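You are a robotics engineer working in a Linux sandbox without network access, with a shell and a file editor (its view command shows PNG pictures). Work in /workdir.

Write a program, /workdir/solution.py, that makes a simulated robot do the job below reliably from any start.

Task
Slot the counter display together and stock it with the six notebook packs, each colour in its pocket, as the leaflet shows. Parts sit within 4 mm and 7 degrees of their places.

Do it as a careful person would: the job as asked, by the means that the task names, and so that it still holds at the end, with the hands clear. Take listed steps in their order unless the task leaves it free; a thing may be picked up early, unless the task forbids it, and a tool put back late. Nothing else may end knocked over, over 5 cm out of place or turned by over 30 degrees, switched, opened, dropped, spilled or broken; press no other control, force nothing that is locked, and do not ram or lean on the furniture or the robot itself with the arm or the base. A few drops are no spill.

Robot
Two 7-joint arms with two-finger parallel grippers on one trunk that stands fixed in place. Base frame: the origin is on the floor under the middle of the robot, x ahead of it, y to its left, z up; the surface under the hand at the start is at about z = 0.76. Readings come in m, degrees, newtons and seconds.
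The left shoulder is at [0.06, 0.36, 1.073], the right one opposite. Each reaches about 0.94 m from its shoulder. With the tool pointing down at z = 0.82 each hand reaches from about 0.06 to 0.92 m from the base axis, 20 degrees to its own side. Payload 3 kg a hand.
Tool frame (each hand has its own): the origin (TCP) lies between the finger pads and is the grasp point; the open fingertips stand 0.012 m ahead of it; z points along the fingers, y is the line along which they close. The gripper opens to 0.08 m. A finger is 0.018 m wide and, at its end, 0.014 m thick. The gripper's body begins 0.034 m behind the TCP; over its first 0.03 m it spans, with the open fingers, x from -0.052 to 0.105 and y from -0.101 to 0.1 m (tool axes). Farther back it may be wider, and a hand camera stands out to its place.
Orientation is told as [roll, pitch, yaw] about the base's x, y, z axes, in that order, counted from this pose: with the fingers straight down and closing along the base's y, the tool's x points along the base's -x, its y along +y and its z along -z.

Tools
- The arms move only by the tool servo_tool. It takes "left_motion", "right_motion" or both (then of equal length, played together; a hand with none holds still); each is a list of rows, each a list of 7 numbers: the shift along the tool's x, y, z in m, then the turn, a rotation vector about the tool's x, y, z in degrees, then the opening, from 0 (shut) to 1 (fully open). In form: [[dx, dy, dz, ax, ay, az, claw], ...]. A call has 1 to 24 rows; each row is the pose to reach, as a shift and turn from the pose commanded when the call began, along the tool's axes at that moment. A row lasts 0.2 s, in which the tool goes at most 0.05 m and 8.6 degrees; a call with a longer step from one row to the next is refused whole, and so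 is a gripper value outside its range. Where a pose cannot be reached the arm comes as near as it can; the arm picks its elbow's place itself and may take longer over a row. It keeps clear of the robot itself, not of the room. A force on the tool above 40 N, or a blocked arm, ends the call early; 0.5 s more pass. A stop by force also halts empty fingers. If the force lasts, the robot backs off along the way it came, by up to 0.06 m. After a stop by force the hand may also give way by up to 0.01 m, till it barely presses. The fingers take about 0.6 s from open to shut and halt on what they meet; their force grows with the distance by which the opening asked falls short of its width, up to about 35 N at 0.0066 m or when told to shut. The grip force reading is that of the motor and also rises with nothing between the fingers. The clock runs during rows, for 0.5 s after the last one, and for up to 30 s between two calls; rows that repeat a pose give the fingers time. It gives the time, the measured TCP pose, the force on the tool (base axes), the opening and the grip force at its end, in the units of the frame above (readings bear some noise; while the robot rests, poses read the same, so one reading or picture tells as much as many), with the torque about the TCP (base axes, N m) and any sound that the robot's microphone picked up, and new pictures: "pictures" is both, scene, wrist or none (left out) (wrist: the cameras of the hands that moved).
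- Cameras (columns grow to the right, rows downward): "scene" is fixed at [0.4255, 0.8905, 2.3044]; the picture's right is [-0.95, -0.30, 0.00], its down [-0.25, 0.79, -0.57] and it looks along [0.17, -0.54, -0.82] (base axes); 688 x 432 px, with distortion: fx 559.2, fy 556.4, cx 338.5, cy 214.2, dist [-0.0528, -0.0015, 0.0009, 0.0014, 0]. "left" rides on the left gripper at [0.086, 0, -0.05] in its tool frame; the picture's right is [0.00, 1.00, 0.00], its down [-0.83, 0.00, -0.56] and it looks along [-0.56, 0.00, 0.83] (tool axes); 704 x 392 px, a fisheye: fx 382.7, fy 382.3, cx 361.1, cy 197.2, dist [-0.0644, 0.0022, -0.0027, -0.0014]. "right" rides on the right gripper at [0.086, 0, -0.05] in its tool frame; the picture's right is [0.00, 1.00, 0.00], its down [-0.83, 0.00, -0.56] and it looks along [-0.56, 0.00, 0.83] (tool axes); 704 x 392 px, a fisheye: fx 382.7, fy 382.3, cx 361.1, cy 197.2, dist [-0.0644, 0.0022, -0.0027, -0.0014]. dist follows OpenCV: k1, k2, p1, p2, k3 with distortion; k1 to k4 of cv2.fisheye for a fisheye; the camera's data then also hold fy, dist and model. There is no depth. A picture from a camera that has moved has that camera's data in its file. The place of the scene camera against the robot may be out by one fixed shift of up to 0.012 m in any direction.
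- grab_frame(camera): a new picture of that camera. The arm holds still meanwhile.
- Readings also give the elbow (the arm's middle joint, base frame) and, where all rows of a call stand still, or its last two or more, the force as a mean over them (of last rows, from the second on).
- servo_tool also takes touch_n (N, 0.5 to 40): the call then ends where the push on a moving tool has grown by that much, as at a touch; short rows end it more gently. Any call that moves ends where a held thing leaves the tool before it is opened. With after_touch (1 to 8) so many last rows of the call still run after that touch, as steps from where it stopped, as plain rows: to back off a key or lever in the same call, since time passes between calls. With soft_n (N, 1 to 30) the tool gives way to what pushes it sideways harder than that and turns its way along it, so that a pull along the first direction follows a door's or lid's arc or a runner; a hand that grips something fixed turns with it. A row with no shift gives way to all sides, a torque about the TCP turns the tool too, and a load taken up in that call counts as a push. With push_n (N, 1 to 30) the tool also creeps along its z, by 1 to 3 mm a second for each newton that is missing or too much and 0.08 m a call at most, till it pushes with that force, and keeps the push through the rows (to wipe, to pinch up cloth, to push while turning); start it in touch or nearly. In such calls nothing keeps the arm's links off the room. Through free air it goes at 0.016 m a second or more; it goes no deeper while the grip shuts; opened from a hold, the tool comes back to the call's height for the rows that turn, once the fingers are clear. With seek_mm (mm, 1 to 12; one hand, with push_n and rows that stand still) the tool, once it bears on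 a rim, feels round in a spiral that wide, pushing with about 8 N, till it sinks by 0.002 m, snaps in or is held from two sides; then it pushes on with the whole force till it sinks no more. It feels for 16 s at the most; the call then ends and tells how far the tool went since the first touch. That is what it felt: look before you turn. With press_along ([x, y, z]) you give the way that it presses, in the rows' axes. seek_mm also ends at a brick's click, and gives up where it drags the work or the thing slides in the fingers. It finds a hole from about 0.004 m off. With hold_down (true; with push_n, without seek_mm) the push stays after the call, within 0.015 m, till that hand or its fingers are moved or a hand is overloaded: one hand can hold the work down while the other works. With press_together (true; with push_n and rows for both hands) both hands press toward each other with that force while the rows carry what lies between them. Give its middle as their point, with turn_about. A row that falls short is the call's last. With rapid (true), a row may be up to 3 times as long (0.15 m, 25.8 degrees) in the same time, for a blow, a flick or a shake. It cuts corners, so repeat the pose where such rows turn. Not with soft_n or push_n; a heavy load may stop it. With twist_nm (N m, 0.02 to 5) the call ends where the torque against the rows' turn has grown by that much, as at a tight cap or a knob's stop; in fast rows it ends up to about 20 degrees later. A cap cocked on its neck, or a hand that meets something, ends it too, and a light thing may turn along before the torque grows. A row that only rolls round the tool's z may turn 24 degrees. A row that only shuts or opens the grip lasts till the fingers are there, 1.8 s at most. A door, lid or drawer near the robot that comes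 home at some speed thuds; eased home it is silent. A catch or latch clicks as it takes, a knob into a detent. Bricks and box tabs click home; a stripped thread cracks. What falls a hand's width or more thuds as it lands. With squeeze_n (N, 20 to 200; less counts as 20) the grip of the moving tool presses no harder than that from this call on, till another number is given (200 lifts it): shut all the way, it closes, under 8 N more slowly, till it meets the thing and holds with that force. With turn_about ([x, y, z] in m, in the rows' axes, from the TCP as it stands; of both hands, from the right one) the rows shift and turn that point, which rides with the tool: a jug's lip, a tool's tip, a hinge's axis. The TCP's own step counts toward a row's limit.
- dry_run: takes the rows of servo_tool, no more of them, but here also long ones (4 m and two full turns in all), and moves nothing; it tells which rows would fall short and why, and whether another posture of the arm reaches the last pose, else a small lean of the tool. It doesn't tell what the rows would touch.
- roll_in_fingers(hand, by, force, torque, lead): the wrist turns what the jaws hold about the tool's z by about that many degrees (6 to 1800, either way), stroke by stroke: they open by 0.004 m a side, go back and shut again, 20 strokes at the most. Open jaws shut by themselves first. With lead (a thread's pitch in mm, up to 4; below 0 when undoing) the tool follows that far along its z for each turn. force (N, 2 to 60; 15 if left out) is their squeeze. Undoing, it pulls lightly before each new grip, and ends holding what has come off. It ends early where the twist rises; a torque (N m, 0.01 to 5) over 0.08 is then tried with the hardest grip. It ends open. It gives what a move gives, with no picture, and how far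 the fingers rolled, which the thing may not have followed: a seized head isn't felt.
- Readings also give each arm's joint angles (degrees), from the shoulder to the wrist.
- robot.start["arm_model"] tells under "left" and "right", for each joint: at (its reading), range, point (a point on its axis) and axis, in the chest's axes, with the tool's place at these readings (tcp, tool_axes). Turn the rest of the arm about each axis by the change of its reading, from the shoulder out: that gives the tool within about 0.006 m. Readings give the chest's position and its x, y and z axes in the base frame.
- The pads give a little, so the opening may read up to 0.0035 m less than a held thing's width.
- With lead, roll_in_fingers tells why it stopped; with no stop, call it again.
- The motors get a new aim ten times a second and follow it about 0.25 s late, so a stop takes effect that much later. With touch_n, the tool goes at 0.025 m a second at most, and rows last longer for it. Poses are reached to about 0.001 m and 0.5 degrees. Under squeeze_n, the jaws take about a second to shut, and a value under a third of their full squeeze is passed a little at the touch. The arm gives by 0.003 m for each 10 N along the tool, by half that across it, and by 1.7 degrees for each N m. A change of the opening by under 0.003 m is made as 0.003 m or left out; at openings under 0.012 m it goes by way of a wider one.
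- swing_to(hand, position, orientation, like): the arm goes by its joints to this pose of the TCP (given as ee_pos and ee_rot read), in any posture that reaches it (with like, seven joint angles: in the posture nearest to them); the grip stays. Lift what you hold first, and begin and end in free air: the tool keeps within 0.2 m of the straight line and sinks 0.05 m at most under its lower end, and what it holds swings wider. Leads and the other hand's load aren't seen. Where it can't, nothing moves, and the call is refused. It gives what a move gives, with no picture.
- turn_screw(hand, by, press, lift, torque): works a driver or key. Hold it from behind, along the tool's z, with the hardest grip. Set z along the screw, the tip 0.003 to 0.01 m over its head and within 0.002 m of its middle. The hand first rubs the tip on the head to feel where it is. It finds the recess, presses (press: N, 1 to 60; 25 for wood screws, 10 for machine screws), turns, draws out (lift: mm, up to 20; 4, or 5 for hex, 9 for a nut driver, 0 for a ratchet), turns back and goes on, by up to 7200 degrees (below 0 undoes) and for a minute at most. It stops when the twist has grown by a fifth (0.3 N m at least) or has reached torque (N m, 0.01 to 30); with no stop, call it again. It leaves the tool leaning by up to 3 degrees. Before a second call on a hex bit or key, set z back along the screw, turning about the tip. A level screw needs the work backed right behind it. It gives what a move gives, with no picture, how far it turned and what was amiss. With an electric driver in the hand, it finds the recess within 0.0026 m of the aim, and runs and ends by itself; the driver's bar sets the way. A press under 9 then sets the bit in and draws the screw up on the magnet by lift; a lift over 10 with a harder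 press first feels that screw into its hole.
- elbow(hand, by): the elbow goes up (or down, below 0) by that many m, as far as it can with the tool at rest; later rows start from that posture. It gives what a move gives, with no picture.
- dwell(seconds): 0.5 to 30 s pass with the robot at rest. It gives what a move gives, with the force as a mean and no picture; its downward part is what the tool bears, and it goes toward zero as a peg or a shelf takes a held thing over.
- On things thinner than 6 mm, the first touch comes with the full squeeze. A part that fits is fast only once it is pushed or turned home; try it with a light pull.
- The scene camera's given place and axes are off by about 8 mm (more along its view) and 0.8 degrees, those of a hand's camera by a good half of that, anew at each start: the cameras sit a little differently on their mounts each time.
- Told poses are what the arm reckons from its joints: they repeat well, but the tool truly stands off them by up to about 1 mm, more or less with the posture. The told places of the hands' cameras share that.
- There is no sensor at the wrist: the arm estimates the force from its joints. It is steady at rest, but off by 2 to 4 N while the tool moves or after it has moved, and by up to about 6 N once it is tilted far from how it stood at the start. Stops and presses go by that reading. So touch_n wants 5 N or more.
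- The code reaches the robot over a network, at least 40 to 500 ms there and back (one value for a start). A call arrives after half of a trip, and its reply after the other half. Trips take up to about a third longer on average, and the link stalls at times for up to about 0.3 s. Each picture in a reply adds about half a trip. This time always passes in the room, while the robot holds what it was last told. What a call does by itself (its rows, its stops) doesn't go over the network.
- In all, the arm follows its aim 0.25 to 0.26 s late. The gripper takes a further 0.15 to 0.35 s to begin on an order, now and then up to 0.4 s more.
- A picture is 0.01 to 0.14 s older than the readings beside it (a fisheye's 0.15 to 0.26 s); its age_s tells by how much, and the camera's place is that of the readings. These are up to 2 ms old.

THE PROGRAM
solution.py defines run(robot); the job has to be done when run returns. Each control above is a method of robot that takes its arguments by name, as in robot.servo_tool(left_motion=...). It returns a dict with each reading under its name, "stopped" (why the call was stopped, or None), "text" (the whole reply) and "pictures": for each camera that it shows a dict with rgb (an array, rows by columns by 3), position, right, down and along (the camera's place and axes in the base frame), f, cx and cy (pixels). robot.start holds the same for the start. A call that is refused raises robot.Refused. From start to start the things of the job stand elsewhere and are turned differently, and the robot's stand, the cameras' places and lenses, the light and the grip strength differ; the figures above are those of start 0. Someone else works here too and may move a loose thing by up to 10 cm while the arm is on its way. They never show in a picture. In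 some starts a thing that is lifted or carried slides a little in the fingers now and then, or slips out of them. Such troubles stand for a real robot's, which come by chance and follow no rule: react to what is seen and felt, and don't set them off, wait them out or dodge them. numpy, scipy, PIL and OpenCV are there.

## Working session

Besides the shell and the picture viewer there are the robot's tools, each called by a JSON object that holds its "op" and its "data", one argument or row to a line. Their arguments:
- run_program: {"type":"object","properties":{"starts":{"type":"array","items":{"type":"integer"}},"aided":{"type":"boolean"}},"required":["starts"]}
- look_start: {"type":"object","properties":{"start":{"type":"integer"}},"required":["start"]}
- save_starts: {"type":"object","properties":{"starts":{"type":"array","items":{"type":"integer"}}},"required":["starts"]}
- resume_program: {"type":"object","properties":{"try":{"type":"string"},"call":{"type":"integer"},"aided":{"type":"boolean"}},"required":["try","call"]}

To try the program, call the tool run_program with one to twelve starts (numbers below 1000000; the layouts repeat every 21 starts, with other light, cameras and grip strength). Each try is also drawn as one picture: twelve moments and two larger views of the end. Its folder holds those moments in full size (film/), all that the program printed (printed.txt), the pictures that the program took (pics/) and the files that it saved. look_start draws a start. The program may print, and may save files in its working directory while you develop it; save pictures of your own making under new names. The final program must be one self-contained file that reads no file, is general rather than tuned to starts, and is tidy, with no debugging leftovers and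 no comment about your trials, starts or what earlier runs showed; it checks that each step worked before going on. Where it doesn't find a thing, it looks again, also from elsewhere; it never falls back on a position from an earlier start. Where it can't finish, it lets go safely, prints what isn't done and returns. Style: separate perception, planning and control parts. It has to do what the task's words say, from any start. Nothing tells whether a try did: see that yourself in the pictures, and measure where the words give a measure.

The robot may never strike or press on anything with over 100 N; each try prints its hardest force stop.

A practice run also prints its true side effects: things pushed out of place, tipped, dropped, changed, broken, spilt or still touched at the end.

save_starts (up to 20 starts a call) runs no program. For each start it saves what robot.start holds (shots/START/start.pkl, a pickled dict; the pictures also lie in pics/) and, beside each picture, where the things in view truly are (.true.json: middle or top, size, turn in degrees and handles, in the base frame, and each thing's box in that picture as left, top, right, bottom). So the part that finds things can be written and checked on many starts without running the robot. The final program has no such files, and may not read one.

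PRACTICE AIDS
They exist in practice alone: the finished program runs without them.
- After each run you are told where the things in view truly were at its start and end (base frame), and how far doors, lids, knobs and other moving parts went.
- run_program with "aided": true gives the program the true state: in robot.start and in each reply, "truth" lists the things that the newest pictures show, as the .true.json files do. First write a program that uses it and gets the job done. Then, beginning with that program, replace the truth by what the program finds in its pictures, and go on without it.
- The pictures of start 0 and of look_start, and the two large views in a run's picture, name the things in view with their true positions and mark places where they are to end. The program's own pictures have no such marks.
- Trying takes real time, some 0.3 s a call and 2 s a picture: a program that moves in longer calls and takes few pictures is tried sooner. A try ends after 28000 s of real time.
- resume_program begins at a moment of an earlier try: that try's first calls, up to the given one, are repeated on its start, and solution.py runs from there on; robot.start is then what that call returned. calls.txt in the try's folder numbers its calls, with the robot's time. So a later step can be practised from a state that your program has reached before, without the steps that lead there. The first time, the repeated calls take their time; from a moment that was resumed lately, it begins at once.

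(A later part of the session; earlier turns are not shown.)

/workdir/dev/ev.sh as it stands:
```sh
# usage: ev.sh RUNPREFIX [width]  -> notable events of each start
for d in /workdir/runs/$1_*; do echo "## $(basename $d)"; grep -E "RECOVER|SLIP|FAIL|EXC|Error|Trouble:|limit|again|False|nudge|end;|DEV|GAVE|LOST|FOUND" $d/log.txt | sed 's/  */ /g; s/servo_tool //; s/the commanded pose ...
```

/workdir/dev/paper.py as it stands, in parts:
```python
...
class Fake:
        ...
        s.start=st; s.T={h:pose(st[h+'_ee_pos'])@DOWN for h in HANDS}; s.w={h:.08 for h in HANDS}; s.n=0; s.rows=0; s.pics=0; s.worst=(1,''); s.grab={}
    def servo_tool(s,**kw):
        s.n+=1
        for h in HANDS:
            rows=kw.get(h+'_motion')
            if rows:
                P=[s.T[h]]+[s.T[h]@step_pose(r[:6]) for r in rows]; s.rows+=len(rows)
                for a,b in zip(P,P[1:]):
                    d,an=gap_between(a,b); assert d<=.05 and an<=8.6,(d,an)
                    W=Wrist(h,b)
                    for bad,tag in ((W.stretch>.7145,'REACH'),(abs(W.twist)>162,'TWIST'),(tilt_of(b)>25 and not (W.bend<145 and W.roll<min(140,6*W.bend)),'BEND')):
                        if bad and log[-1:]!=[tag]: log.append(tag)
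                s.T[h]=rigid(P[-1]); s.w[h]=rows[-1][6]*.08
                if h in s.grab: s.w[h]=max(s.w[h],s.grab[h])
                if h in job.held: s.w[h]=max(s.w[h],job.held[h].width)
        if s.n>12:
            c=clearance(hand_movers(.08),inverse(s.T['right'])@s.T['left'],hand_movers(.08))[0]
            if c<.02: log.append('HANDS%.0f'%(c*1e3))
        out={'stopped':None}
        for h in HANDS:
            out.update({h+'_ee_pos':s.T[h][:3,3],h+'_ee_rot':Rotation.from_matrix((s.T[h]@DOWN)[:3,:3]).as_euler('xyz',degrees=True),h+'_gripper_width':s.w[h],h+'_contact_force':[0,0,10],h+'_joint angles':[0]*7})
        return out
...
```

```bash
cd /workdir && bash dev/ev.sh 027 200
```

```text
## 027_start15
[ 193 400.0] close_on panel left (56.7 0.0 125.0 | 0.00 0.00 -180.00) tool (842.3 221.3 890.9 | 2.40 -0.01 98.05) False w 0.0154
[ 196 403.9] confirm board rack False (0.00 0.00 0.00 | 0.00 -0.00 -0.00) sup 0.44
[ 201 417.4] find_again board rack True (0.42 2.93 -0.00 | -0.00 -0.00 0.38)
[ 204 427.5] confirm board rack False (-0.00 0.00 0.00 | 0.00 0.00 0.00) sup 0.37
[ 208 437.0] find_again board rack True (0.26 2.88 -0.00 | -0.00 -0.00 -0.09)
[ 211 447.3] confirm board rack False (-0.00 0.00 0.00 | 0.00 0.00 -0.00) sup 0.35
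[ 215 456.8] find_again board rack True (0.67 -0.96 -0.00 | -0.00 0.00 -0.14)
[ 803 1392.5] end; cpu 122
## 027_start16
[ 335 645.5] close_on tall board left (-35.0 0.0 107.0 | 0.00 0.00 0.00) tool (860.2 275.7 872.7 | -4.45 -0.00 -94.08) False w 0.0148
[ 335 645.5] Trouble: the tall board cannot be gripped where it is
[ 335 645.5] RECOVER
[ 339 650.9] Trouble: the tall board cannot be gripped where it is
[ 339 650.9] RECOVER
[ 341 653.4] Trouble: the tall board cannot be gripped where it is
[ 341 653.4] RECOVER
[ 343 655.9] Trouble: the tall board cannot be gripped where it is
[ 343 655.9] GAVE UP on tall board the tall board cannot be gripped where it is
[ 752 1286.4] Trouble: the post does not go in
[ 752 1286.4] RECOVER
[ 827 1390.0] Trouble: the post does not go in
[ 827 1390.0] RECOVER
[ 931 1532.3] Trouble: the post does not go in
[ 931 1532.3] RECOVER
[1038 1679.0] end; cpu 139
## 027_start18
[ 39 107.6] nudge tall riser (585.0 -259.1 760.0 | -0.00 0.00 76.36)
[ 351 672.2] . {'touch_n': 8} STOP row 8 (left hand): the force on the tool passed its limit at 68 N (the readings are from after the stop); the commanded l [0.422 0.2447 0.802 ] F[-0.2, -1.9, 3.2] w0
[ 352 673.8] close_on low riser left (-15.0 0.0 29.0 | 0.00 0.00 0.00) tool (422.5 245.3 789.0 | 0.00 0.00 0.40) False w 0.0409
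[ 356 683.0] confirm low riser False (0.00 -0.00 0.00 | -0.00 -0.00 0.00) sup 0.00
[ 356 683.0] SLIP/LOST low riser (437.5 245.4 760.0 | 0.00 0.00 0.40)
[ 371 709.6] FOUND low riser 4 (389.9 269.5 759.4 | -0.38 -0.23 0.69) rel (-237.2 -145.9 -0.6 | -0.38 -0.23 90.79) sup 0.83
[ 706 1274.5] Trouble: the purple pack does not go in
[ 706 1274.5] RECOVER
[ 871 1557.3] end; cpu 136
## 027_start19
[ 338 667.5] close_on tall board left (-35.0 0.0 107.0 | 0.00 0.00 0.00) tool (852.0 244.8 872.8 | -4.33 0.01 -95.93) False w 0.015
[ 338 667.5] Trouble: the tall board cannot be gripped where it is
[ 338 667.5] RECOVER
[ 342 672.5] Trouble: the tall board cannot be gripped where it is
[ 342 672.5] RECOVER
[ 344 675.1] Trouble: the tall board cannot be gripped where it is
[ 344 675.1] RECOVER
[ 346 677.6] Trouble: the tall board cannot be gripped where it is
[ 346 677.6] GAVE UP on tall board the tall board cannot be gripped where it is
[ 802 1438.3] end; cpu 112
## 027_start20
[ 223 444.4] Trouble: the panel does not go in
[ 223 444.4] RECOVER
[ 429 774.0] nudge low riser (515.0 272.1 760.0 | 0.00 0.00 90.00)
[ 436 790.8] . {'push_n': 6} STOP row 8 (left hand): the force on the tool passed its limit at 54 N (the readings are from after the stop); the commanded l [0.515 0.3069 0.8021] F[-0.3, -0.4, -1.2] w0
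[ 438 792.2] nudge low riser (518.8 290.5 760.0 | -0.00 -0.00 90.14)
[ 444 800.6] . {'push_n': 6} STOP row 8 (left hand): the force on the tool passed its limit at 40 N (the readings are from after the stop); the commanded l [0.5198 0.3221 0.8022] F[-1.2, -0.9, 1.5] w0
[ 446 802.0] nudge low riser (522.0 308.7 760.0 | -0.00 -0.00 89.94)
[ 452 810.9] . {'push_n': 6} STOP row 9 (left hand): the force on the tool passed its limit at 42 N (the readings are from after the stop); the commanded l [0.5225 0.3517 0.8022] F[-0.9, 0.2, 4.9] w0.
[ 454 812.3] nudge low riser (525.7 334.5 760.0 | -0.00 -0.00 89.11)
[ 462 823.4] nudge low riser (529.5 379.5 760.0 | -0.00 -0.00 88.64)
[ 488 868.9] confirm board rack False (0.00 0.00 -0.00 | 0.00 -0.00 0.00) sup 0.64
[ 491 873.5] find_again board rack True (-1.10 0.72 -0.00 | -0.00 -0.00 0.21)
[ 508 901.6] close_on tall board left (-35.0 0.0 107.0 | 0.00 0.00 0.00) tool (839.6 310.6 873.0 | -0.15 0.00 -91.04) False w 0.0149
[ 511 904.9] confirm board rack False (0.00 0.00 0.00 | 0.00 -0.00 -0.00) sup 0.54
[ 514 909.0] find_again board rack True (0.02 -1.24 0.00 | 0.00 0.00 -0.00)
[ 520 919.3] close_on tall board left (-58.0 0.0 107.0 | 0.00 0.00 0.00) tool (838.9 326.7 873.0 | 1.16 -0.01 -91.25) False w 0.0149
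[ 729 1245.2] Trouble: the tall riser does not go in
[ 729 1245.2] RECOVER
[ 791 1341.2] Trouble: the tall riser does not go in
[ 791 1341.2] RECOVER
[1009 1674.7] close_on post right (0.0 0.0 225.5 | 0.00 36.00 0.00) tool (946.1 -350.5 991.3 | -2.65 35.97 158.12) False w 0.0251
[1171 1921.5] end; cpu 157
## 027_start22
[ 35 89.0] close_on low riser left (0.0 0.0 29.0 | 0.00 0.00 -180.00) tool (563.2 71.4 789.0 | -0.00 0.00 -83.54) False w 0.0407
[ 39 99.7] confirm low riser False (-0.00 -0.00 0.00 | -0.00 0.00 -0.00) sup 0.04
[ 39 99.7] SLIP/LOST low riser (563.2 71.4 760.0 | 0.00 0.00 96.46)
[ 54 127.9] FOUND low riser 4 (553.9 147.1 759.2 | -0.85 0.56 96.34) rel (-239.1 -208.1 -0.8 | -0.85 0.56 -175.97) sup 0.90
[ 73 169.3] . {'push_n': 15} STOP row 6 (right hand): the force on the tool passed its limit at 40 N (the readings are from after the stop); the commanded r [ 0.6824 -0.0763 0.7976] F[-1.1, 0.3, 1.4] 
[ 97 207.3] . {'push_n': 15} STOP row 22 (right hand): the force on the tool passed its limit at 40 N (the readings are from after the stop); the commande r [ 0.4601 -0.0385 0.7982] F[0.0, 0.0, 1.9] w
[ 892 1475.3] end; cpu 130
## 027_start28
[ 603 1015.3] close_on green pack right (34.0 0.0 123.0 | 0.00 -15.00 -180.00) tool (825.3 -522.3 889.0 | 0.06 -15.00 90.70) False w 0.0346
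[ 611 1030.2] close_on green pack right (34.0 0.0 123.0 | 0.00 15.00 0.00) tool (825.1 -521.9 889.0 | -0.03 15.00 -89.16) False w 0.0346
[ 619 1045.0] close_on green pack right (34.0 0.0 123.0 | 0.00 -15.00 -180.00) tool (825.4 -522.4 889.0 | 0.05 -15.00 90.78) False w 0.0346
[ 619 1045.0] Trouble: the green pack cannot be gripped where it is
[ 619 1045.0] RECOVER
[ 622 1048.6] Trouble: the green pack cannot be gripped where it is
[ 622 1048.6] RECOVER
[ 624 1051.0] Trouble: the green pack cannot be gripped where it is
[ 624 1051.0] RECOVER
[ 626 1053.4] Trouble: the green pack cannot be gripped where it is
[ 626 1053.4] GAVE UP on green pack the green pack cannot be gripped where it is
[ 801 1338.0] end; cpu 113
## 027_start33
[ 28 87.8] confirm low riser False (0.00 0.00 -0.00 | 0.00 -0.00 -0.00) sup 0.04
[ 28 87.8] SLIP/LOST low riser (543.9 189.3 760.0 | 0.00 0.00 74.77)
[ 43 120.1] NOT FOUND low riser 4 (543.9 189.3 760.0 | 0.00 0.00 74.77) rel (-101.9 -268.2 0.0 | 0.00 0.00 174.87) sup 0.21
[ 49 136.6] FOUND low riser 6 (544.9 188.1 759.9 | 0.39 -0.19 75.22) rel (-105.4 -266.5 -0.1 | 0.39 -0.19 175.60) sup 0.68
[ 51 146.8] confirm low riser False (-0.05 -0.10 0.13 | -0.39 0.19 -0.00) sup 0.09
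[ 51 146.8] SLIP/LOST low riser (545.0 188.0 760.0 | 0.00 -0.00 75.22)
[ 66 176.1] FOUND low riser 4 (548.5 191.3 760.3 | -0.75 -0.88 75.33) rel (-100.1 -267.6 0.3 | -0.75 -0.88 176.55) sup 0.68
[ 70 191.3] confirm low riser False (-0.24 0.20 -0.33 | 0.75 0.88 -0.00) sup 0.28
[ 70 191.3] SLIP/LOST low riser (548.3 191.2 760.0 | -0.00 -0.00 75.32)
[ 86 223.8] NOT FOUND low riser 4 (548.3 191.2 760.0 | -0.00 -0.00 75.32) rel (-104.1 -264.6 0.0 | -0.00 -0.00 175.48) sup 0.41
[ 92 241.9] FOUND low riser 6 (546.0 189.2 760.3 | 1.45 0.06 75.36) rel (-107.0 -266.4 0.3 | 1.45 0.06 175.58) sup 0.59
[ 94 252.0] confirm low riser False (0.02 -0.39 -0.32 | -1.45 -0.06 0.00) sup 0.18
[ 94 252.0] SLIP/LOST low riser (546.4 189.1 760.0 | 0.00 0.00 75.36)
[ 108 279.4] FOUND low riser 4 (548.6 191.1 760.1 | -0.46 -0.79 75.35) rel (-102.3 -267.9 0.1 | -0.46 -0.79 175.99) sup 0.68
[ 111 293.4] confirm low riser False (-0.21 0.12 -0.07 | 0.46 0.79 -0.00) sup 0.26
[ 111 293.4] SLIP/LOST low riser (548.5 190.9 760.0 | -0.00 -0.00 75.34)
[ 125 321.0] FOUND low riser 4 (550.4 188.6 756.4 | -3.33 0.43 75.75) rel (-102.0 -262.1 -3.6 | -3.33 0.43 175.88) sup 0.56
[ 142 364.7] confirm low riser False (0.00 -0.00 0.00 | -0.00 -0.00 -0.00) sup 0.04
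[ 142 364.7] SLIP/LOST low riser (559.4 51.5 760.0 | 0.00 0.00 166.22)
[ 155 387.6] FOUND low riser 4 (559.5 50.3 754.4 | -0.05 -1.01 166.13) rel (31.6 -234.3 -5.6 | -0.05 -1.01 -93.65) sup 0.63
[ 348 791.1] confirm board rack False (-0.00 -0.00 -0.00 | -0.00 0.00 0.00) sup 0.22
[ 352 804.3] find_again board rack False (0.00 0.00 0.00 | 0.00 0.00 0.00)
[ 355 811.2] find_again board rack True (-1.62 19.45 -0.00 | -0.00 -0.00 0.76)
[ 603 1248.0] Trouble: the low riser could not be gripped
[ 603 1248.0] RECOVER
[ 625 1303.5] Trouble: the low riser could not be gripped
[ 625 1303.5] RECOVER
[ 646 1357.6] Trouble: the low riser could not be gripped
[ 646 1357.6] RECOVER
[ 667 1413.2] Trouble: the low riser could not be gripped
[ 667 1413.2] GAVE UP on low riser the low riser could not be gripped
[ 968 1920.4] Trouble: there is no room for the low riser
[ 968 1920.4] RECOVER
[1082 2121.4] Trouble: the post does not go in
[1082 2121.4] RECOVER
[1108 2154.9] Trouble: the post cannot be gripped where it is
[1108 2154.9] RECOVER
[1112 2161.5] Trouble: the post cannot be gripped where it is
[1112 2161.5] RECOVER
[1115 2165.5] Trouble: the post cannot be gripped where it is
[1115 2165.5] RECOVER
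[1115 2165.5] Trouble: the post cannot be gripped where it is
[1115 2165.5] GAVE UP on post the post cannot be gripped where it is
[1146 2222.5] part header False (-0.03 0.19 0.05 | 0.22 0.08 0.01) sup 0.29
[1146 2222.5] SLIP/LOST header (611.3 28.3 996.6 | 0.22 0.08 -91.73)
[1147 2222.5] Trouble: the header does not sit in its place
[1147 2222.5] RECOVER
[1160 2250.7] confirm plinth False (-0.00 0.00 0.00 | 0.00 0.00 -0.00) sup 0.35
[1160 2250.7] NOT FOUND header 4 (611.3 28.3 996.6 | 0.22 0.08 -91.73) rel (-0.0 74.7 236.6 | 0.22 0.08 0.01) sup 0.10
[1166 2270.0] confirm plinth False (0.00 0.00 0.00 | 0.00 -0.00 -0.00) sup 0.36
[1166 2270.0] NOT FOUND header 6 (611.3 28.3 996.6 | 0.22 0.08 -91.73) rel (-0.0 74.7 236.6 | 0.22 0.08 0.01) sup 0.12
[1179 2304.9] confirm plinth False (0.00 0.00 0.00 | -0.00 0.00 -0.00) sup 0.26
[1179 2304.9] NOT FOUND header 6 (611.3 28.3 996.6 | 0.22 0.08 -91.73) rel (-0.0 74.7 236.6 | 0.22 0.08 0.01) sup 0.14
[1185 2328.4] NOT FOUND header 8 (611.3 28.3 996.6 | 0.22 0.08 -91.73) rel (-3.2 76.5 236.6 | 0.22 0.08 -0.03) sup 0.13
[1197 2366.5] FOUND header 6 (603.4 -215.4 772.8 | 0.55 6.69 -91.17) rel (240.6 75.5 12.8 | 0.55 6.69 0.41) sup 0.85
[1222 2424.7] part header False (-0.00 -0.29 -0.11 | -0.09 -0.00 0.15) sup 0.13
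[1222 2424.7] SLIP/LOST header (608.8 27.5 996.4 | -0.09 -0.00 -91.26)
[1223 2424.7] Trouble: the header does not sit in its place
[1223 2424.7] RECOVER
[1236 2455.3] confirm plinth False (-0.00 0.00 0.00 | 0.00 0.00 -0.00) sup 0.32
[1236 2455.3] FOUND header 4 (744.9 -95.8 772.9 | -89.77 6.23 -5.77) rel (119.9 213.3 12.9 | -89.77 6.23 85.64) sup 0.60
[1240 2476.1] Trouble: the right hand fell short of its goal
[1240 2476.1] TRAVEL FAIL right (380.4 -570.0 1059.7 | -0.03 -0.00 0.09) -> (779.3 -61.9 847.1 | -0.23 -6.23 174.23) at (740.4 -95.0 1036.8 | 0.50 -5.70 166.10) q [44.2, -70.2, -60.6, 143.5, -55.2, 90
[1243 2478.9] Trouble: the right hand fell short of its goal
[1243 2478.9] TRAVEL FAIL right (740.4 -95.0 1036.8 | 0.50 -5.70 166.10) -> (773.4 -62.4 794.3 | 0.26 -6.84 174.56) at (746.4 -91.2 989.8 | 0.00 -6.00 167.60) q [164.0, -73.3, -88.8, 58.7, -71.5, 103.
[1243 2478.9] RECOVER
[1247 2483.6] Trouble: the right hand fell short of its goal
[1247 2483.6] TRAVEL FAIL right (746.4 -91.2 989.8 | 0.00 -6.00 167.60) -> (750.5 -92.1 1029.6 | 0.00 -6.00 167.60) at (747.3 -93.6 997.9 | 0.00 -6.00 167.60) q [163.6, -77.4, -89.8, 60.5, -74.0, 99.6
[1254 2500.7] Trouble: the right hand fell short of its goal
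[1254 2500.7] TRAVEL FAIL right (379.2 -569.5 1059.3 | -0.00 -0.03 -0.06) -> (777.0 -63.8 845.9 | 0.26 -6.84 174.56) at (738.2 -95.6 1033.0 | 0.90 -6.40 167.00) q [47.5, -77.3, -60.8, 143.6, -58.9, 96
[1257 2503.5] Trouble: the right hand fell short of its goal
[1257 2503.5] TRAVEL FAIL right (738.2 -95.6 1033.0 | 0.90 -6.40 167.00) -> (771.9 -63.2 793.6 | 0.45 -7.26 174.60) at (744.7 -93.0 992.4 | 0.40 -6.20 168.00) q [164.1, -73.2, -89.5, 58.7, -70.8, 103.
[1257 2503.5] GAVE UP on header the right hand fell short of its goal
[1260 2505.9] Trouble: the right hand fell short of its goal
[1260 2505.9] TRAVEL FAIL right (744.7 -93.0 992.4 | 0.40 -6.20 168.00) -> (749.0 -93.6 1032.2 | 0.40 -6.20 168.00) at (745.1 -94.3 999.7 | 0.40 -6.20 168.10) q [163.5, -74.8, -93.2, 60.6, -70.1, 98.5
[1272 2524.6] end; cpu 283
```

View /workdir/runs/027_start15/film.png

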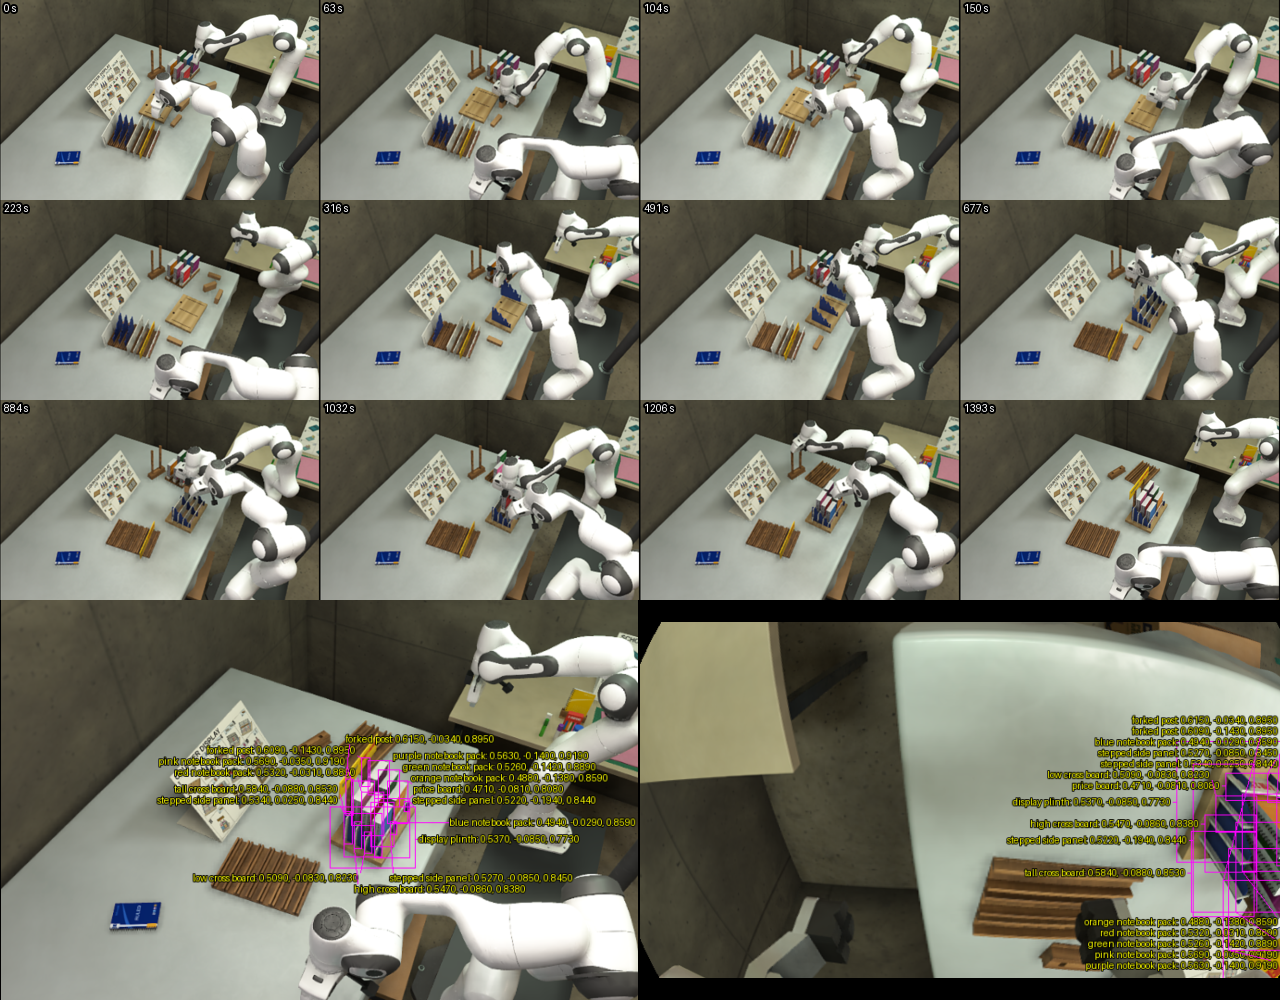

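```bash
cd /workdir && L(){ awk -v a=$2 -v b=$3 '{n=substr($0,2,4)+0} n>=a && n<=b' runs/027_start$1/log.txt | sed 's/  */ /g; s/servo_tool //; s/touch_n/t/' | cut -c1-${4:-230}; }; echo 16; L 16 312 336; echo 19; L 19 320 338; echo 20; L 20 490 530; echo 15; L 15 185 222; echo 28; L 28 585 620
cat > dev/L.sh <<'EOF'
# usage: L.sh RUN START from to [width]
awk -v a=$3 -v b=$4 '{n=substr($0,2,4)+0} n>=a && n<=b' /workdir/runs/$1_start$2/log.txt | sed 's/  */ /g; s/servo_tool //; s/touch_n/t/; s/(the readings are from after the stop)//' | cut -c1-${5:-200}
EOF
```

```text
16
[ 314 609.9] held True moved (-3.32 0.83 0.03 | 0.13 0.01 0.31) disp (-0.04 -0.06 0.00 | -0.08 0.03 -0.01) rel (-3.1 9.1 175.2 | 0.11 -0.02 0.31) sup 0.80 0.79
[ 316 614.5] . {'t': 8} l [ 0.5461 -0.0118 0.9722] F[0.5, -1.0, 0.6] w0.0039
[ 318 614.5] held True moved (-0.89 0.18 0.28 | 0.03 0.15 -0.03) disp (-0.01 -0.02 0.02 | -0.06 0.02 0.01) rel (-0.5 8.9 135.4 | 0.12 0.24 -0.24) sup 0.82 0.92
[ 322 625.0] . {'t': 8} l [ 0.5455 -0.012 0.8847] F[1.2, -1.9, 1.0] w0.0039
[ 323 628.1] . {'t': 8} STOP row 10 (left hand): touch l [ 0.5461 -0.0124 0.8636] F[0.2, -1.8, 1.4] w0.0039
[ 323 628.1] lower 113.3 left 4.5
[ 323 628.1] inserted, height 1.0 drop 0.0
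[ 328 633.0] part high board True (0.07 0.38 0.66 | 0.22 0.30 -0.02) sup 0.88
[ 328 633.0] ===== fit tall board
[ 331 638.8] confirm board rack True (-1.42 -0.10 -0.00 | -0.00 -0.00 0.00) sup 0.66
[ 331 638.8] part tall board True (-0.11 -0.15 0.01 | -4.45 -0.00 -0.00) sup 0.76
[ 334 644.3] . {'t': 8} STOP row 8 (left hand): touch l [0.8383 0.278 0.8971] F[-1.8, -0.8, 0.2] w0.0148
[ 335 645.5] close_on tall board left (-35.0 0.0 107.0 | 0.00 0.00 0.00) tool (860.2 275.7 872.7 | -4.45 -0.00 -94.08) False w 0.0148
[ 335 645.5] Trouble: the tall board cannot be gripped where it is
[ 335 645.5] RECOVER
19
[ 321 635.8] held True moved (-0.19 0.40 -0.13 | 0.23 0.11 0.06) disp (0.04 -0.01 0.06 | -0.01 -0.02 -0.02) rel (0.1 9.1 135.0 | 0.35 0.17 -0.01) sup 0.91 0.74
[ 326 647.6] . {'t': 8} l [ 0.5473 -0.0351 0.8847] F[0.5, 0.6, -0.3] w0.004
[ 327 650.4] . {'t': 8} l [ 0.5475 -0.0351 0.8625] F[-0.3, 2.3, 6.4] w0.004
[ 327 650.4] lower 112.2 left 3.5
[ 327 650.4] inserted, height 0.0 drop 0.0
[ 332 656.2] part high board True (-0.53 0.11 0.27 | 0.04 0.11 -0.04) sup 0.90
[ 332 656.2] ===== fit tall board
[ 334 661.0] confirm board rack True (-0.16 1.13 -0.00 | -0.00 -0.00 -0.72) sup 0.75
[ 334 661.0] part tall board True (-0.31 -0.90 0.06 | -4.33 0.01 0.19) sup 0.66
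[ 337 666.3] . {'t': 8} STOP row 5 (left hand): touch l [0.8329 0.2477 0.9136] F[0.8, 0.7, 1.5] w0.0148
[ 338 667.5] close_on tall board left (-35.0 0.0 107.0 | 0.00 0.00 0.00) tool (852.0 244.8 872.8 | -4.33 0.01 -95.93) False w 0.015
[ 338 667.5] Trouble: the tall board cannot be gripped where it is
[ 338 667.5] RECOVER
20
[ 491 873.5] find_again board rack True (-1.10 0.72 -0.00 | -0.00 -0.00 0.21)
[ 493 878.0] confirm board rack True (3.99 3.70 -0.00 | 0.00 0.00 -0.37) sup 0.51
[ 493 878.0] part header True (0.06 -0.93 0.00 | -0.71 -0.00 -0.01) sup 0.86
[ 496 884.0] . {'t': 8} l [0.626 0.274 0.8129] F[-2.1, -1.9, 1.2] w0.0149
[ 498 886.1] close_on header left (0.0 0.0 47.0 | 0.00 0.00 0.00) tool (625.9 274.2 813.0 | -0.71 -0.00 -90.62) True w 0.004
[ 504 896.0] confirm board rack True (-2.19 2.06 -0.00 | 0.00 -0.00 -0.64) sup 0.76
[ 504 896.0] part tall board True (0.13 -0.16 0.00 | -0.15 0.00 0.05) sup 0.47
[ 507 900.6] . {'t': 8} STOP row 5 (left hand): touch l [0.8405 0.3111 0.9134] F[-2.6, -1.2, -1.0] w0.0149
[ 508 901.6] close_on tall board left (-35.0 0.0 107.0 | 0.00 0.00 0.00) tool (839.6 310.6 873.0 | -0.15 0.00 -91.04) False w 0.0149
[ 511 904.9] confirm board rack False (0.00 0.00 0.00 | 0.00 -0.00 -0.00) sup 0.54
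[ 514 909.0] find_again board rack True (0.02 -1.24 0.00 | 0.00 0.00 -0.00)
[ 516 913.3] confirm board rack True (2.00 2.10 0.00 | -0.00 0.00 -0.61) sup 0.55
[ 516 913.3] part tall board True (3.44 0.44 0.01 | 1.31 -0.01 0.40) sup 0.45
[ 519 918.2] . {'t': 8} STOP row 6 (left hand): touch l [0.8388 0.3269 0.9136] F[-2.4, -1.7, -0.6] w0.0149
[ 520 919.3] close_on tall board left (-58.0 0.0 107.0 | 0.00 0.00 0.00) tool (838.9 326.7 873.0 | 1.16 -0.01 -91.25) False w 0.0149
[ 523 922.4] confirm board rack True (-1.00 -1.05 -0.00 | 0.00 -0.00 0.55) sup 0.73
[ 523 922.4] part tall board True (0.00 0.36 0.02 | 3.26 0.01 -0.30) sup 0.84
[ 526 928.6] . {'t': 8} l [0.8296 0.3058 0.8945] F[-1.4, -1.0, 1.3] w0.0149
[ 528 931.0] close_on tall board left (-35.0 0.0 129.0 | 0.00 0.00 0.00) tool (829.9 306.2 894.7 | 4.42 0.01 -91.00) True w 0.004
[ 528 931.0] lift tall board left
15
[ 187 392.5] confirm board rack True (1.30 14.21 0.00 | -0.00 0.00 -0.31) sup 0.57
[ 189 394.2] part panel True (-0.62 -0.03 0.00 | -2.40 0.01 0.33) sup 0.67
[ 192 399.0] . {'t': 8} STOP row 5 (left hand): touch l [0.8356 0.2234 0.9315] F[-1.7, 0.7, 1.2] w0.0154
[ 193 400.0] close_on panel left (56.7 0.0 125.0 | 0.00 0.00 -180.00) tool (842.3 221.3 890.9 | 2.40 -0.01 98.05) False w 0.0154
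[ 196 403.9] confirm board rack False (0.00 0.00 0.00 | 0.00 -0.00 -0.00) sup 0.44
[ 201 417.4] find_again board rack True (0.42 2.93 -0.00 | -0.00 -0.00 0.38)
[ 204 427.5] confirm board rack False (-0.00 0.00 0.00 | 0.00 0.00 0.00) sup 0.37
[ 208 437.0] find_again board rack True (0.26 2.88 -0.00 | -0.00 -0.00 -0.09)
[ 211 447.3] confirm board rack False (-0.00 0.00 0.00 | 0.00 0.00 -0.00) sup 0.35
[ 215 456.8] find_again board rack True (0.67 -0.96 -0.00 | -0.00 0.00 -0.14)
[ 218 466.9] confirm board rack True (-3.10 -3.42 -0.00 | -0.00 0.00 0.59) sup 0.52
[ 218 466.9] part panel True (0.48 -2.11 0.01 | -1.22 -0.00 -0.56) sup 0.86
[ 221 473.1] . {'t': 8} l [0.8462 0.223 0.9187] F[-1.9, 0.9, 0.8] w0.0154
28
[ 585 985.5] held True moved (-0.21 -0.07 -0.04 | 0.01 0.10 0.06) disp (0.19 0.17 -0.10 | 0.08 -0.08 -0.04) rel (-55.4 -12.0 136.3 | -0.33 0.17 0.05) sup 0.78 0.63
[ 590 993.5] . {'t': 8.0} r [ 0.5262 -0.0085 1.0249] F[1.0, -0.4, -1.5] w0.0295
[ 590 993.5] lower 11.0 left -0.9
[ 592 1000.0] . {'t': 8} STOP row 20 (right hand): touch r [ 0.5275 -0.009 0.9575] F[0.1, 0.6, -2.9] w0.0295
[ 592 1000.0] lower 72.5 left 4.5
[ 592 1000.0] inserted, height 1.0 drop 0.0
[ 597 1004.2] part red pack True (1.53 0.26 -0.03 | 0.07 -0.53 -0.58) sup 0.73
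[ 597 1004.2] ===== fit green pack
[ 599 1009.5] part green pack True (0.71 0.04 0.00 | -0.06 0.00 -0.34) sup 0.77
[ 602 1014.3] . {'t': 8} STOP row 5 (right hand): touch r [ 0.8237 -0.5314 0.9261] F[1.9, -0.8, 0.5] w0.0346
[ 603 1015.3] close_on green pack right (34.0 0.0 123.0 | 0.00 -15.00 -180.00) tool (825.3 -522.3 889.0 | 0.06 -15.00 90.70) False w 0.0346
[ 607 1024.3] part green pack True (-0.01 0.09 -0.00 | 0.03 -0.00 0.36) sup 0.78
[ 610 1029.2] . {'t': 8} STOP row 6 (right hand): touch r [ 0.8223 -0.5314 0.9257] F[0.3, -2.0, 1.8] w0.0346
[ 611 1030.2] close_on green pack right (34.0 0.0 123.0 | 0.00 15.00 0.00) tool (825.1 -521.9 889.0 | -0.03 15.00 -89.16) False w 0.0346
[ 615 1039.2] part green pack True (-0.10 0.04 -0.00 | -0.02 0.00 -0.21) sup 0.82
[ 618 1043.8] . {'t': 8} STOP row 5 (right hand): touch r [ 0.8223 -0.5315 0.926 ] F[-0.7, -1.1, 2.5] w0.0347
[ 619 1045.0] close_on green pack right (34.0 0.0 123.0 | 0.00 -15.00 -180.00) tool (825.4 -522.4 889.0 | 0.05 -15.00 90.78) False w 0.0346
[ 619 1045.0] Trouble: the green pack cannot be gripped where it is
[ 619 1045.0] RECOVER
```

```bash
cd /workdir && for s in 15 16 18 19 20 22 28 33; do echo "## $s"; grep -E "  held " runs/027_start$s/log.txt | sed 's/[()]/ /g' | awk '{ for(i=1;i<=NF;i++) if($i=="moved") k=i; if (($(k+1)^2+$(k+3)^2)>9 || $(k+6)^2>4) print }' | sed 's/  */ /g' | cut -c1-170; done
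```

```text
## 15
[ 445 843.7] held True moved 3.40 0.60 1.68 | -0.12 0.03 0.35 disp 0.06 -0.08 -0.14 | -0.03 -0.07 -0.04 rel -51.1 26.5 208.3 | 0.11 0.01 0.52 sup 0.58 0.65
[ 686 1218.6] held True moved 4.32 -1.33 0.12 | 0.02 -0.83 0.04 disp -0.09 -0.19 0.11 | -0.11 0.05 0.02 rel -55.0 79.2 72.0 | -0.12 -1.04 89.97 sup 0.91 0.80
## 16
[ 314 609.9] held True moved -3.32 0.83 0.03 | 0.13 0.01 0.31 disp -0.04 -0.06 0.00 | -0.08 0.03 -0.01 rel -3.1 9.1 175.2 | 0.11 -0.02 0.31 sup 0.80 0.79
[ 360 687.8] held True moved 0.34 0.73 -0.72 | 0.12 -4.34 0.14 disp -0.04 -0.05 0.00 | -0.08 0.04 0.02 rel -53.8 -11.4 176.5 | 0.19 -4.48 0.34 sup 0.42 0.49
[ 395 742.4] held True moved 1.13 0.34 0.50 | -0.10 -2.10 -0.00 disp 0.04 -0.08 -0.10 | -0.05 0.00 0.02 rel 55.9 -11.7 136.4 | -0.33 -2.07 -0.18 sup 0.61 0.39
[ 422 790.7] held True moved 0.88 0.28 3.26 | 0.19 0.17 -0.41 disp 0.09 -0.05 -0.04 | -0.03 -0.05 -0.00 rel -55.1 25.0 207.7 | 0.12 0.03 -0.38 sup 0.46 0.81
[ 451 833.9] held True moved -0.46 0.36 2.99 | -0.15 -0.13 0.81 disp 0.07 -0.10 -0.18 | -0.09 -0.06 -0.02 rel 55.8 25.0 208.8 | -0.14 -0.39 -178.91 sup 0.63 0.58
[ 638 1126.9] held True moved 0.25 0.43 3.06 | 0.32 0.15 0.57 disp -0.04 -0.33 -0.02 | -0.15 0.02 -0.00 rel 55.4 25.1 207.8 | 0.37 0.03 0.86 sup 0.78 0.63
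[ 866 1439.3] held True moved -4.37 -0.14 -0.06 | 0.13 0.97 -0.01 disp 0.03 0.45 -0.30 | 0.04 -0.07 0.10 rel 56.4 71.6 72.1 | 0.11 0.80 90.02 sup 0.77 0.73
## 18
[ 327 629.8] held True moved 3.11 -2.34 3.35 | -0.93 -1.37 -0.45 disp 0.53 -0.36 -0.83 | -0.11 -0.10 0.04 rel 1.2 43.3 210.0 | -0.81 -1.37 -0.64 sup 0.59 0.86
[ 445 845.5] held True moved -1.39 0.60 2.97 | -0.46 -0.77 -0.25 disp 0.05 -0.14 -0.17 | -0.06 -0.04 -0.08 rel -51.7 25.2 208.7 | -0.61 -0.71 179.55 sup 0.58 0.82
[ 824 1470.7] held True moved -9.77 0.04 0.08 | -0.17 1.54 -0.11 disp 0.16 -0.48 0.13 | -0.13 -0.20 0.06 rel 55.7 84.4 71.7 | -0.37 1.56 -90.32 sup 0.81 0.78
## 19
[ 311 624.6] held True moved -6.23 1.23 0.08 | -0.14 -0.48 0.19 disp 0.05 -0.03 0.04 | -0.03 -0.05 -0.01 rel -5.2 9.1 175.3 | -0.21 -0.23 0.28 sup 0.88 0.85
[ 365 714.3] held True moved 0.10 0.01 0.74 | 0.01 -4.35 -0.24 disp -0.01 -0.05 0.03 | -0.02 0.01 -0.01 rel -54.6 -12.3 175.2 | 0.04 -4.36 -0.22 sup 0.42 0.48
[ 423 808.9] held True moved -3.81 -2.11 1.72 | 0.17 -0.67 0.19 disp 0.08 -0.10 0.04 | -0.04 -0.05 -0.08 rel -51.8 25.9 206.6 | 0.12 -0.62 -179.76 sup 0.41 0.79
[ 438 832.7] held True moved 13.98 2.91 3.57 | -0.06 -17.63 -0.13 disp 0.60 -0.14 0.14 | -0.08 -0.28 -0.09 rel -67.6 24.4 206.2 | 0.11 -17.78 179.68 sup 0.27 0.52
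[ 442 838.0] held True moved 0.96 -2.91 -2.66 | -0.33 -4.43 0.35 disp 0.41 0.02 0.30 | -0.06 -0.19 -0.01 rel -56.4 28.5 162.0 | -0.46 -4.42 -179.53 sup 0.45 0.71
[ 477 901.5] held True moved 2.82 -0.27 1.30 | -0.01 -1.68 -0.19 disp 0.35 -0.01 -0.05 | -0.01 -0.20 0.02 rel 57.7 26.8 205.7 | -0.20 -1.68 -0.49 sup 0.54 0.67
## 20
[ 534 942.1] held True moved -6.22 1.04 -0.08 | 0.21 -0.48 -0.06 disp -0.30 0.05 0.20 | 0.01 0.15 -0.05 rel -6.7 47.6 206.1 | 0.41 -0.93 -0.24 sup 0.79 0.88
[ 603 1056.3] held True moved -0.67 0.80 -0.38 | -0.11 -2.71 0.13 disp -0.13 -0.09 -0.04 | -0.05 0.08 0.05 rel 54.1 -12.2 176.1 | 0.04 -2.89 -0.21 sup 0.68 0.50
[ 635 1105.0] held True moved -3.16 1.80 3.32 | 0.17 0.09 -0.35 disp 0.38 0.23 0.03 | 0.12 -0.17 0.05 rel -52.4 25.8 208.5 | 0.39 0.13 179.35 sup 0.49 0.79
[1037 1723.8] held True moved 10.29 0.30 -0.10 | -0.07 -2.12 0.01 disp 0.03 0.01 -0.12 | -0.02 -0.02 0.00 rel -55.0 63.4 72.3 | 0.09 -2.00 -89.78 sup 0.84 0.64
## 22
[ 419 759.1] held True moved -3.06 -0.59 0.51 | -0.17 -0.15 -0.04 disp 0.52 -0.48 -1.00 | -0.14 0.03 -0.02 rel -2.9 45.4 206.5 | -0.13 -0.07 -0.22 sup 0.74 0.82
[ 462 825.2] held True moved 0.52 0.30 0.75 | 0.06 2.55 0.19 disp -0.02 -0.16 -0.37 | -0.12 0.04 0.00 rel -55.5 -11.7 176.7 | -0.16 2.60 -179.71 sup 0.61 0.59
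[ 494 875.8] held True moved 2.24 -1.35 2.98 | 0.17 1.17 0.07 disp 0.04 -0.01 0.13 | 0.04 -0.00 0.02 rel 56.1 -14.1 178.4 | 0.33 1.07 -0.24 sup 0.63 0.60
[ 526 925.4] held True moved 2.09 -0.64 2.86 | 0.16 0.69 -0.27 disp 0.04 -0.11 -0.20 | -0.05 -0.03 -0.02 rel -53.4 23.9 210.6 | 0.51 0.92 -0.46 sup 0.47 0.79
## 28
[ 379 683.8] held True moved -1.24 0.76 -0.26 | -0.18 2.46 0.19 disp -0.22 -0.26 -0.46 | -0.20 0.03 0.00 rel -57.1 -10.8 176.3 | 0.02 2.53 -0.10 sup 0.61 0.57
[ 412 730.2] held True moved -2.93 -0.23 -2.92 | -0.08 1.72 -0.02 disp 0.06 -0.16 -0.44 | -0.12 -0.03 -0.01 rel 53.4 -10.7 172.6 | 0.03 1.96 0.06 sup 0.75 0.43
[ 416 734.7] held True moved 1.68 0.13 2.02 | -0.03 -2.49 -0.07 disp 0.07 -0.00 -0.09 | -0.01 -0.04 -0.02 rel 55.9 -11.3 136.7 | -0.38 -2.43 0.12 sup 0.51 0.55
[ 442 777.1] held True moved -2.43 -1.30 1.77 | -0.09 0.25 0.35 disp -0.11 -0.07 -0.11 | -0.04 0.03 -0.03 rel -55.1 24.3 207.1 | -0.23 0.48 -179.48 sup 0.44 0.82
[ 715 1201.1] held True moved 3.05 0.61 0.12 | -0.02 -0.83 0.13 disp 0.27 -0.22 -0.04 | -0.11 -0.10 0.00 rel -56.2 75.3 72.7 | -0.10 -1.04 90.46 sup 0.88 0.77
## 33
[ 243 590.4] held True moved -5.29 -0.32 1.24 | 0.16 -0.69 -0.28 disp 0.01 0.04 0.05 | -0.00 0.07 0.02 rel -110.1 -18.1 73.2 | 0.28 1.71 89.85 sup 0.90 0.78
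[ 372 851.5] held True moved -6.32 -1.71 2.80 | 0.26 0.27 0.03 disp 0.96 1.23 -1.47 | 0.18 0.09 0.02 rel 115.0 -19.2 76.8 | 0.37 3.05 90.45 sup 0.90 0.72
[ 410 912.9] held True moved 6.38 0.67 0.86 | -0.65 0.10 -0.22 disp -0.52 -0.02 0.18 | -0.08 0.26 0.00 rel 7.8 -62.5 116.3 | -0.67 -0.36 -0.66 sup 0.67 0.88
[ 450 973.1] held True moved 3.02 1.01 1.34 | -0.09 0.46 -0.15 disp -0.02 -0.13 0.45 | -0.29 -0.22 0.00 rel 2.8 -28.4 146.5 | 0.40 0.58 -0.34 sup 0.82 0.87
[ 479 1021.2] held True moved 2.58 1.10 1.79 | 0.06 -0.07 -0.10 disp -0.54 -0.13 0.17 | -0.24 -0.54 0.14 rel 4.0 8.7 176.5 | 0.19 0.46 0.00 sup 0.87 0.89
[ 529 1104.8] held True moved 5.50 1.09 1.04 | -0.06 -0.03 -0.11 disp -0.84 0.06 0.04 | -0.05 -0.15 -0.02 rel 5.9 48.7 205.7 | -0.01 -0.09 -0.23 sup 0.89 0.83
[ 704 1479.0] held True moved 1.50 -0.11 -0.16 | 0.09 -2.43 0.06 disp -1.17 -0.18 -0.40 | -0.03 0.27 -0.10 rel -53.3 26.4 205.5 | 0.14 -2.68 0.03 sup 0.68 0.69
[ 813 1657.1] held True moved -3.44 -2.58 1.19 | 0.07 0.86 0.50 disp 0.23 0.17 -0.10 | 0.06 -0.15 -0.10 rel 53.1 -52.0 147.2 | 0.11 1.12 0.79 sup 0.66 0.49
[ 986 1984.0] held True moved -5.93 1.48 -0.10 | 0.21 1.47 0.02 disp 0.11 0.17 -0.04 | 0.02 -0.05 0.01 rel -57.1 68.4 72.3 | 0.09 1.49 90.51 sup 0.66 0.79
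[1009 2015.9] held True moved -3.51 -1.43 -0.01 | 0.01 0.87 -0.03 disp 0.46 -0.35 0.24 | -0.05 -0.15 -0.10 rel -56.6 73.0 69.0 | 0.07 0.94 89.84 sup 0.43 0.85
[1088 2127.7] held True moved -3.06 -0.75 0.02 | -0.32 0.49 -0.02 disp 0.20 -0.47 0.15 | -0.10 -0.07 -0.05 rel -55.7 74.1 73.4 | -0.55 0.49 90.11 sup 0.44 0.85
[1132 2201.0] held True moved 3.38 2.08 -0.45 | 0.63 0.94 -0.14 disp -1.54 -0.31 -0.43 | -0.07 -0.10 0.00 rel 8.1 75.2 307.5 | 0.81 0.94 -0.63 sup 0.85 0.86
```

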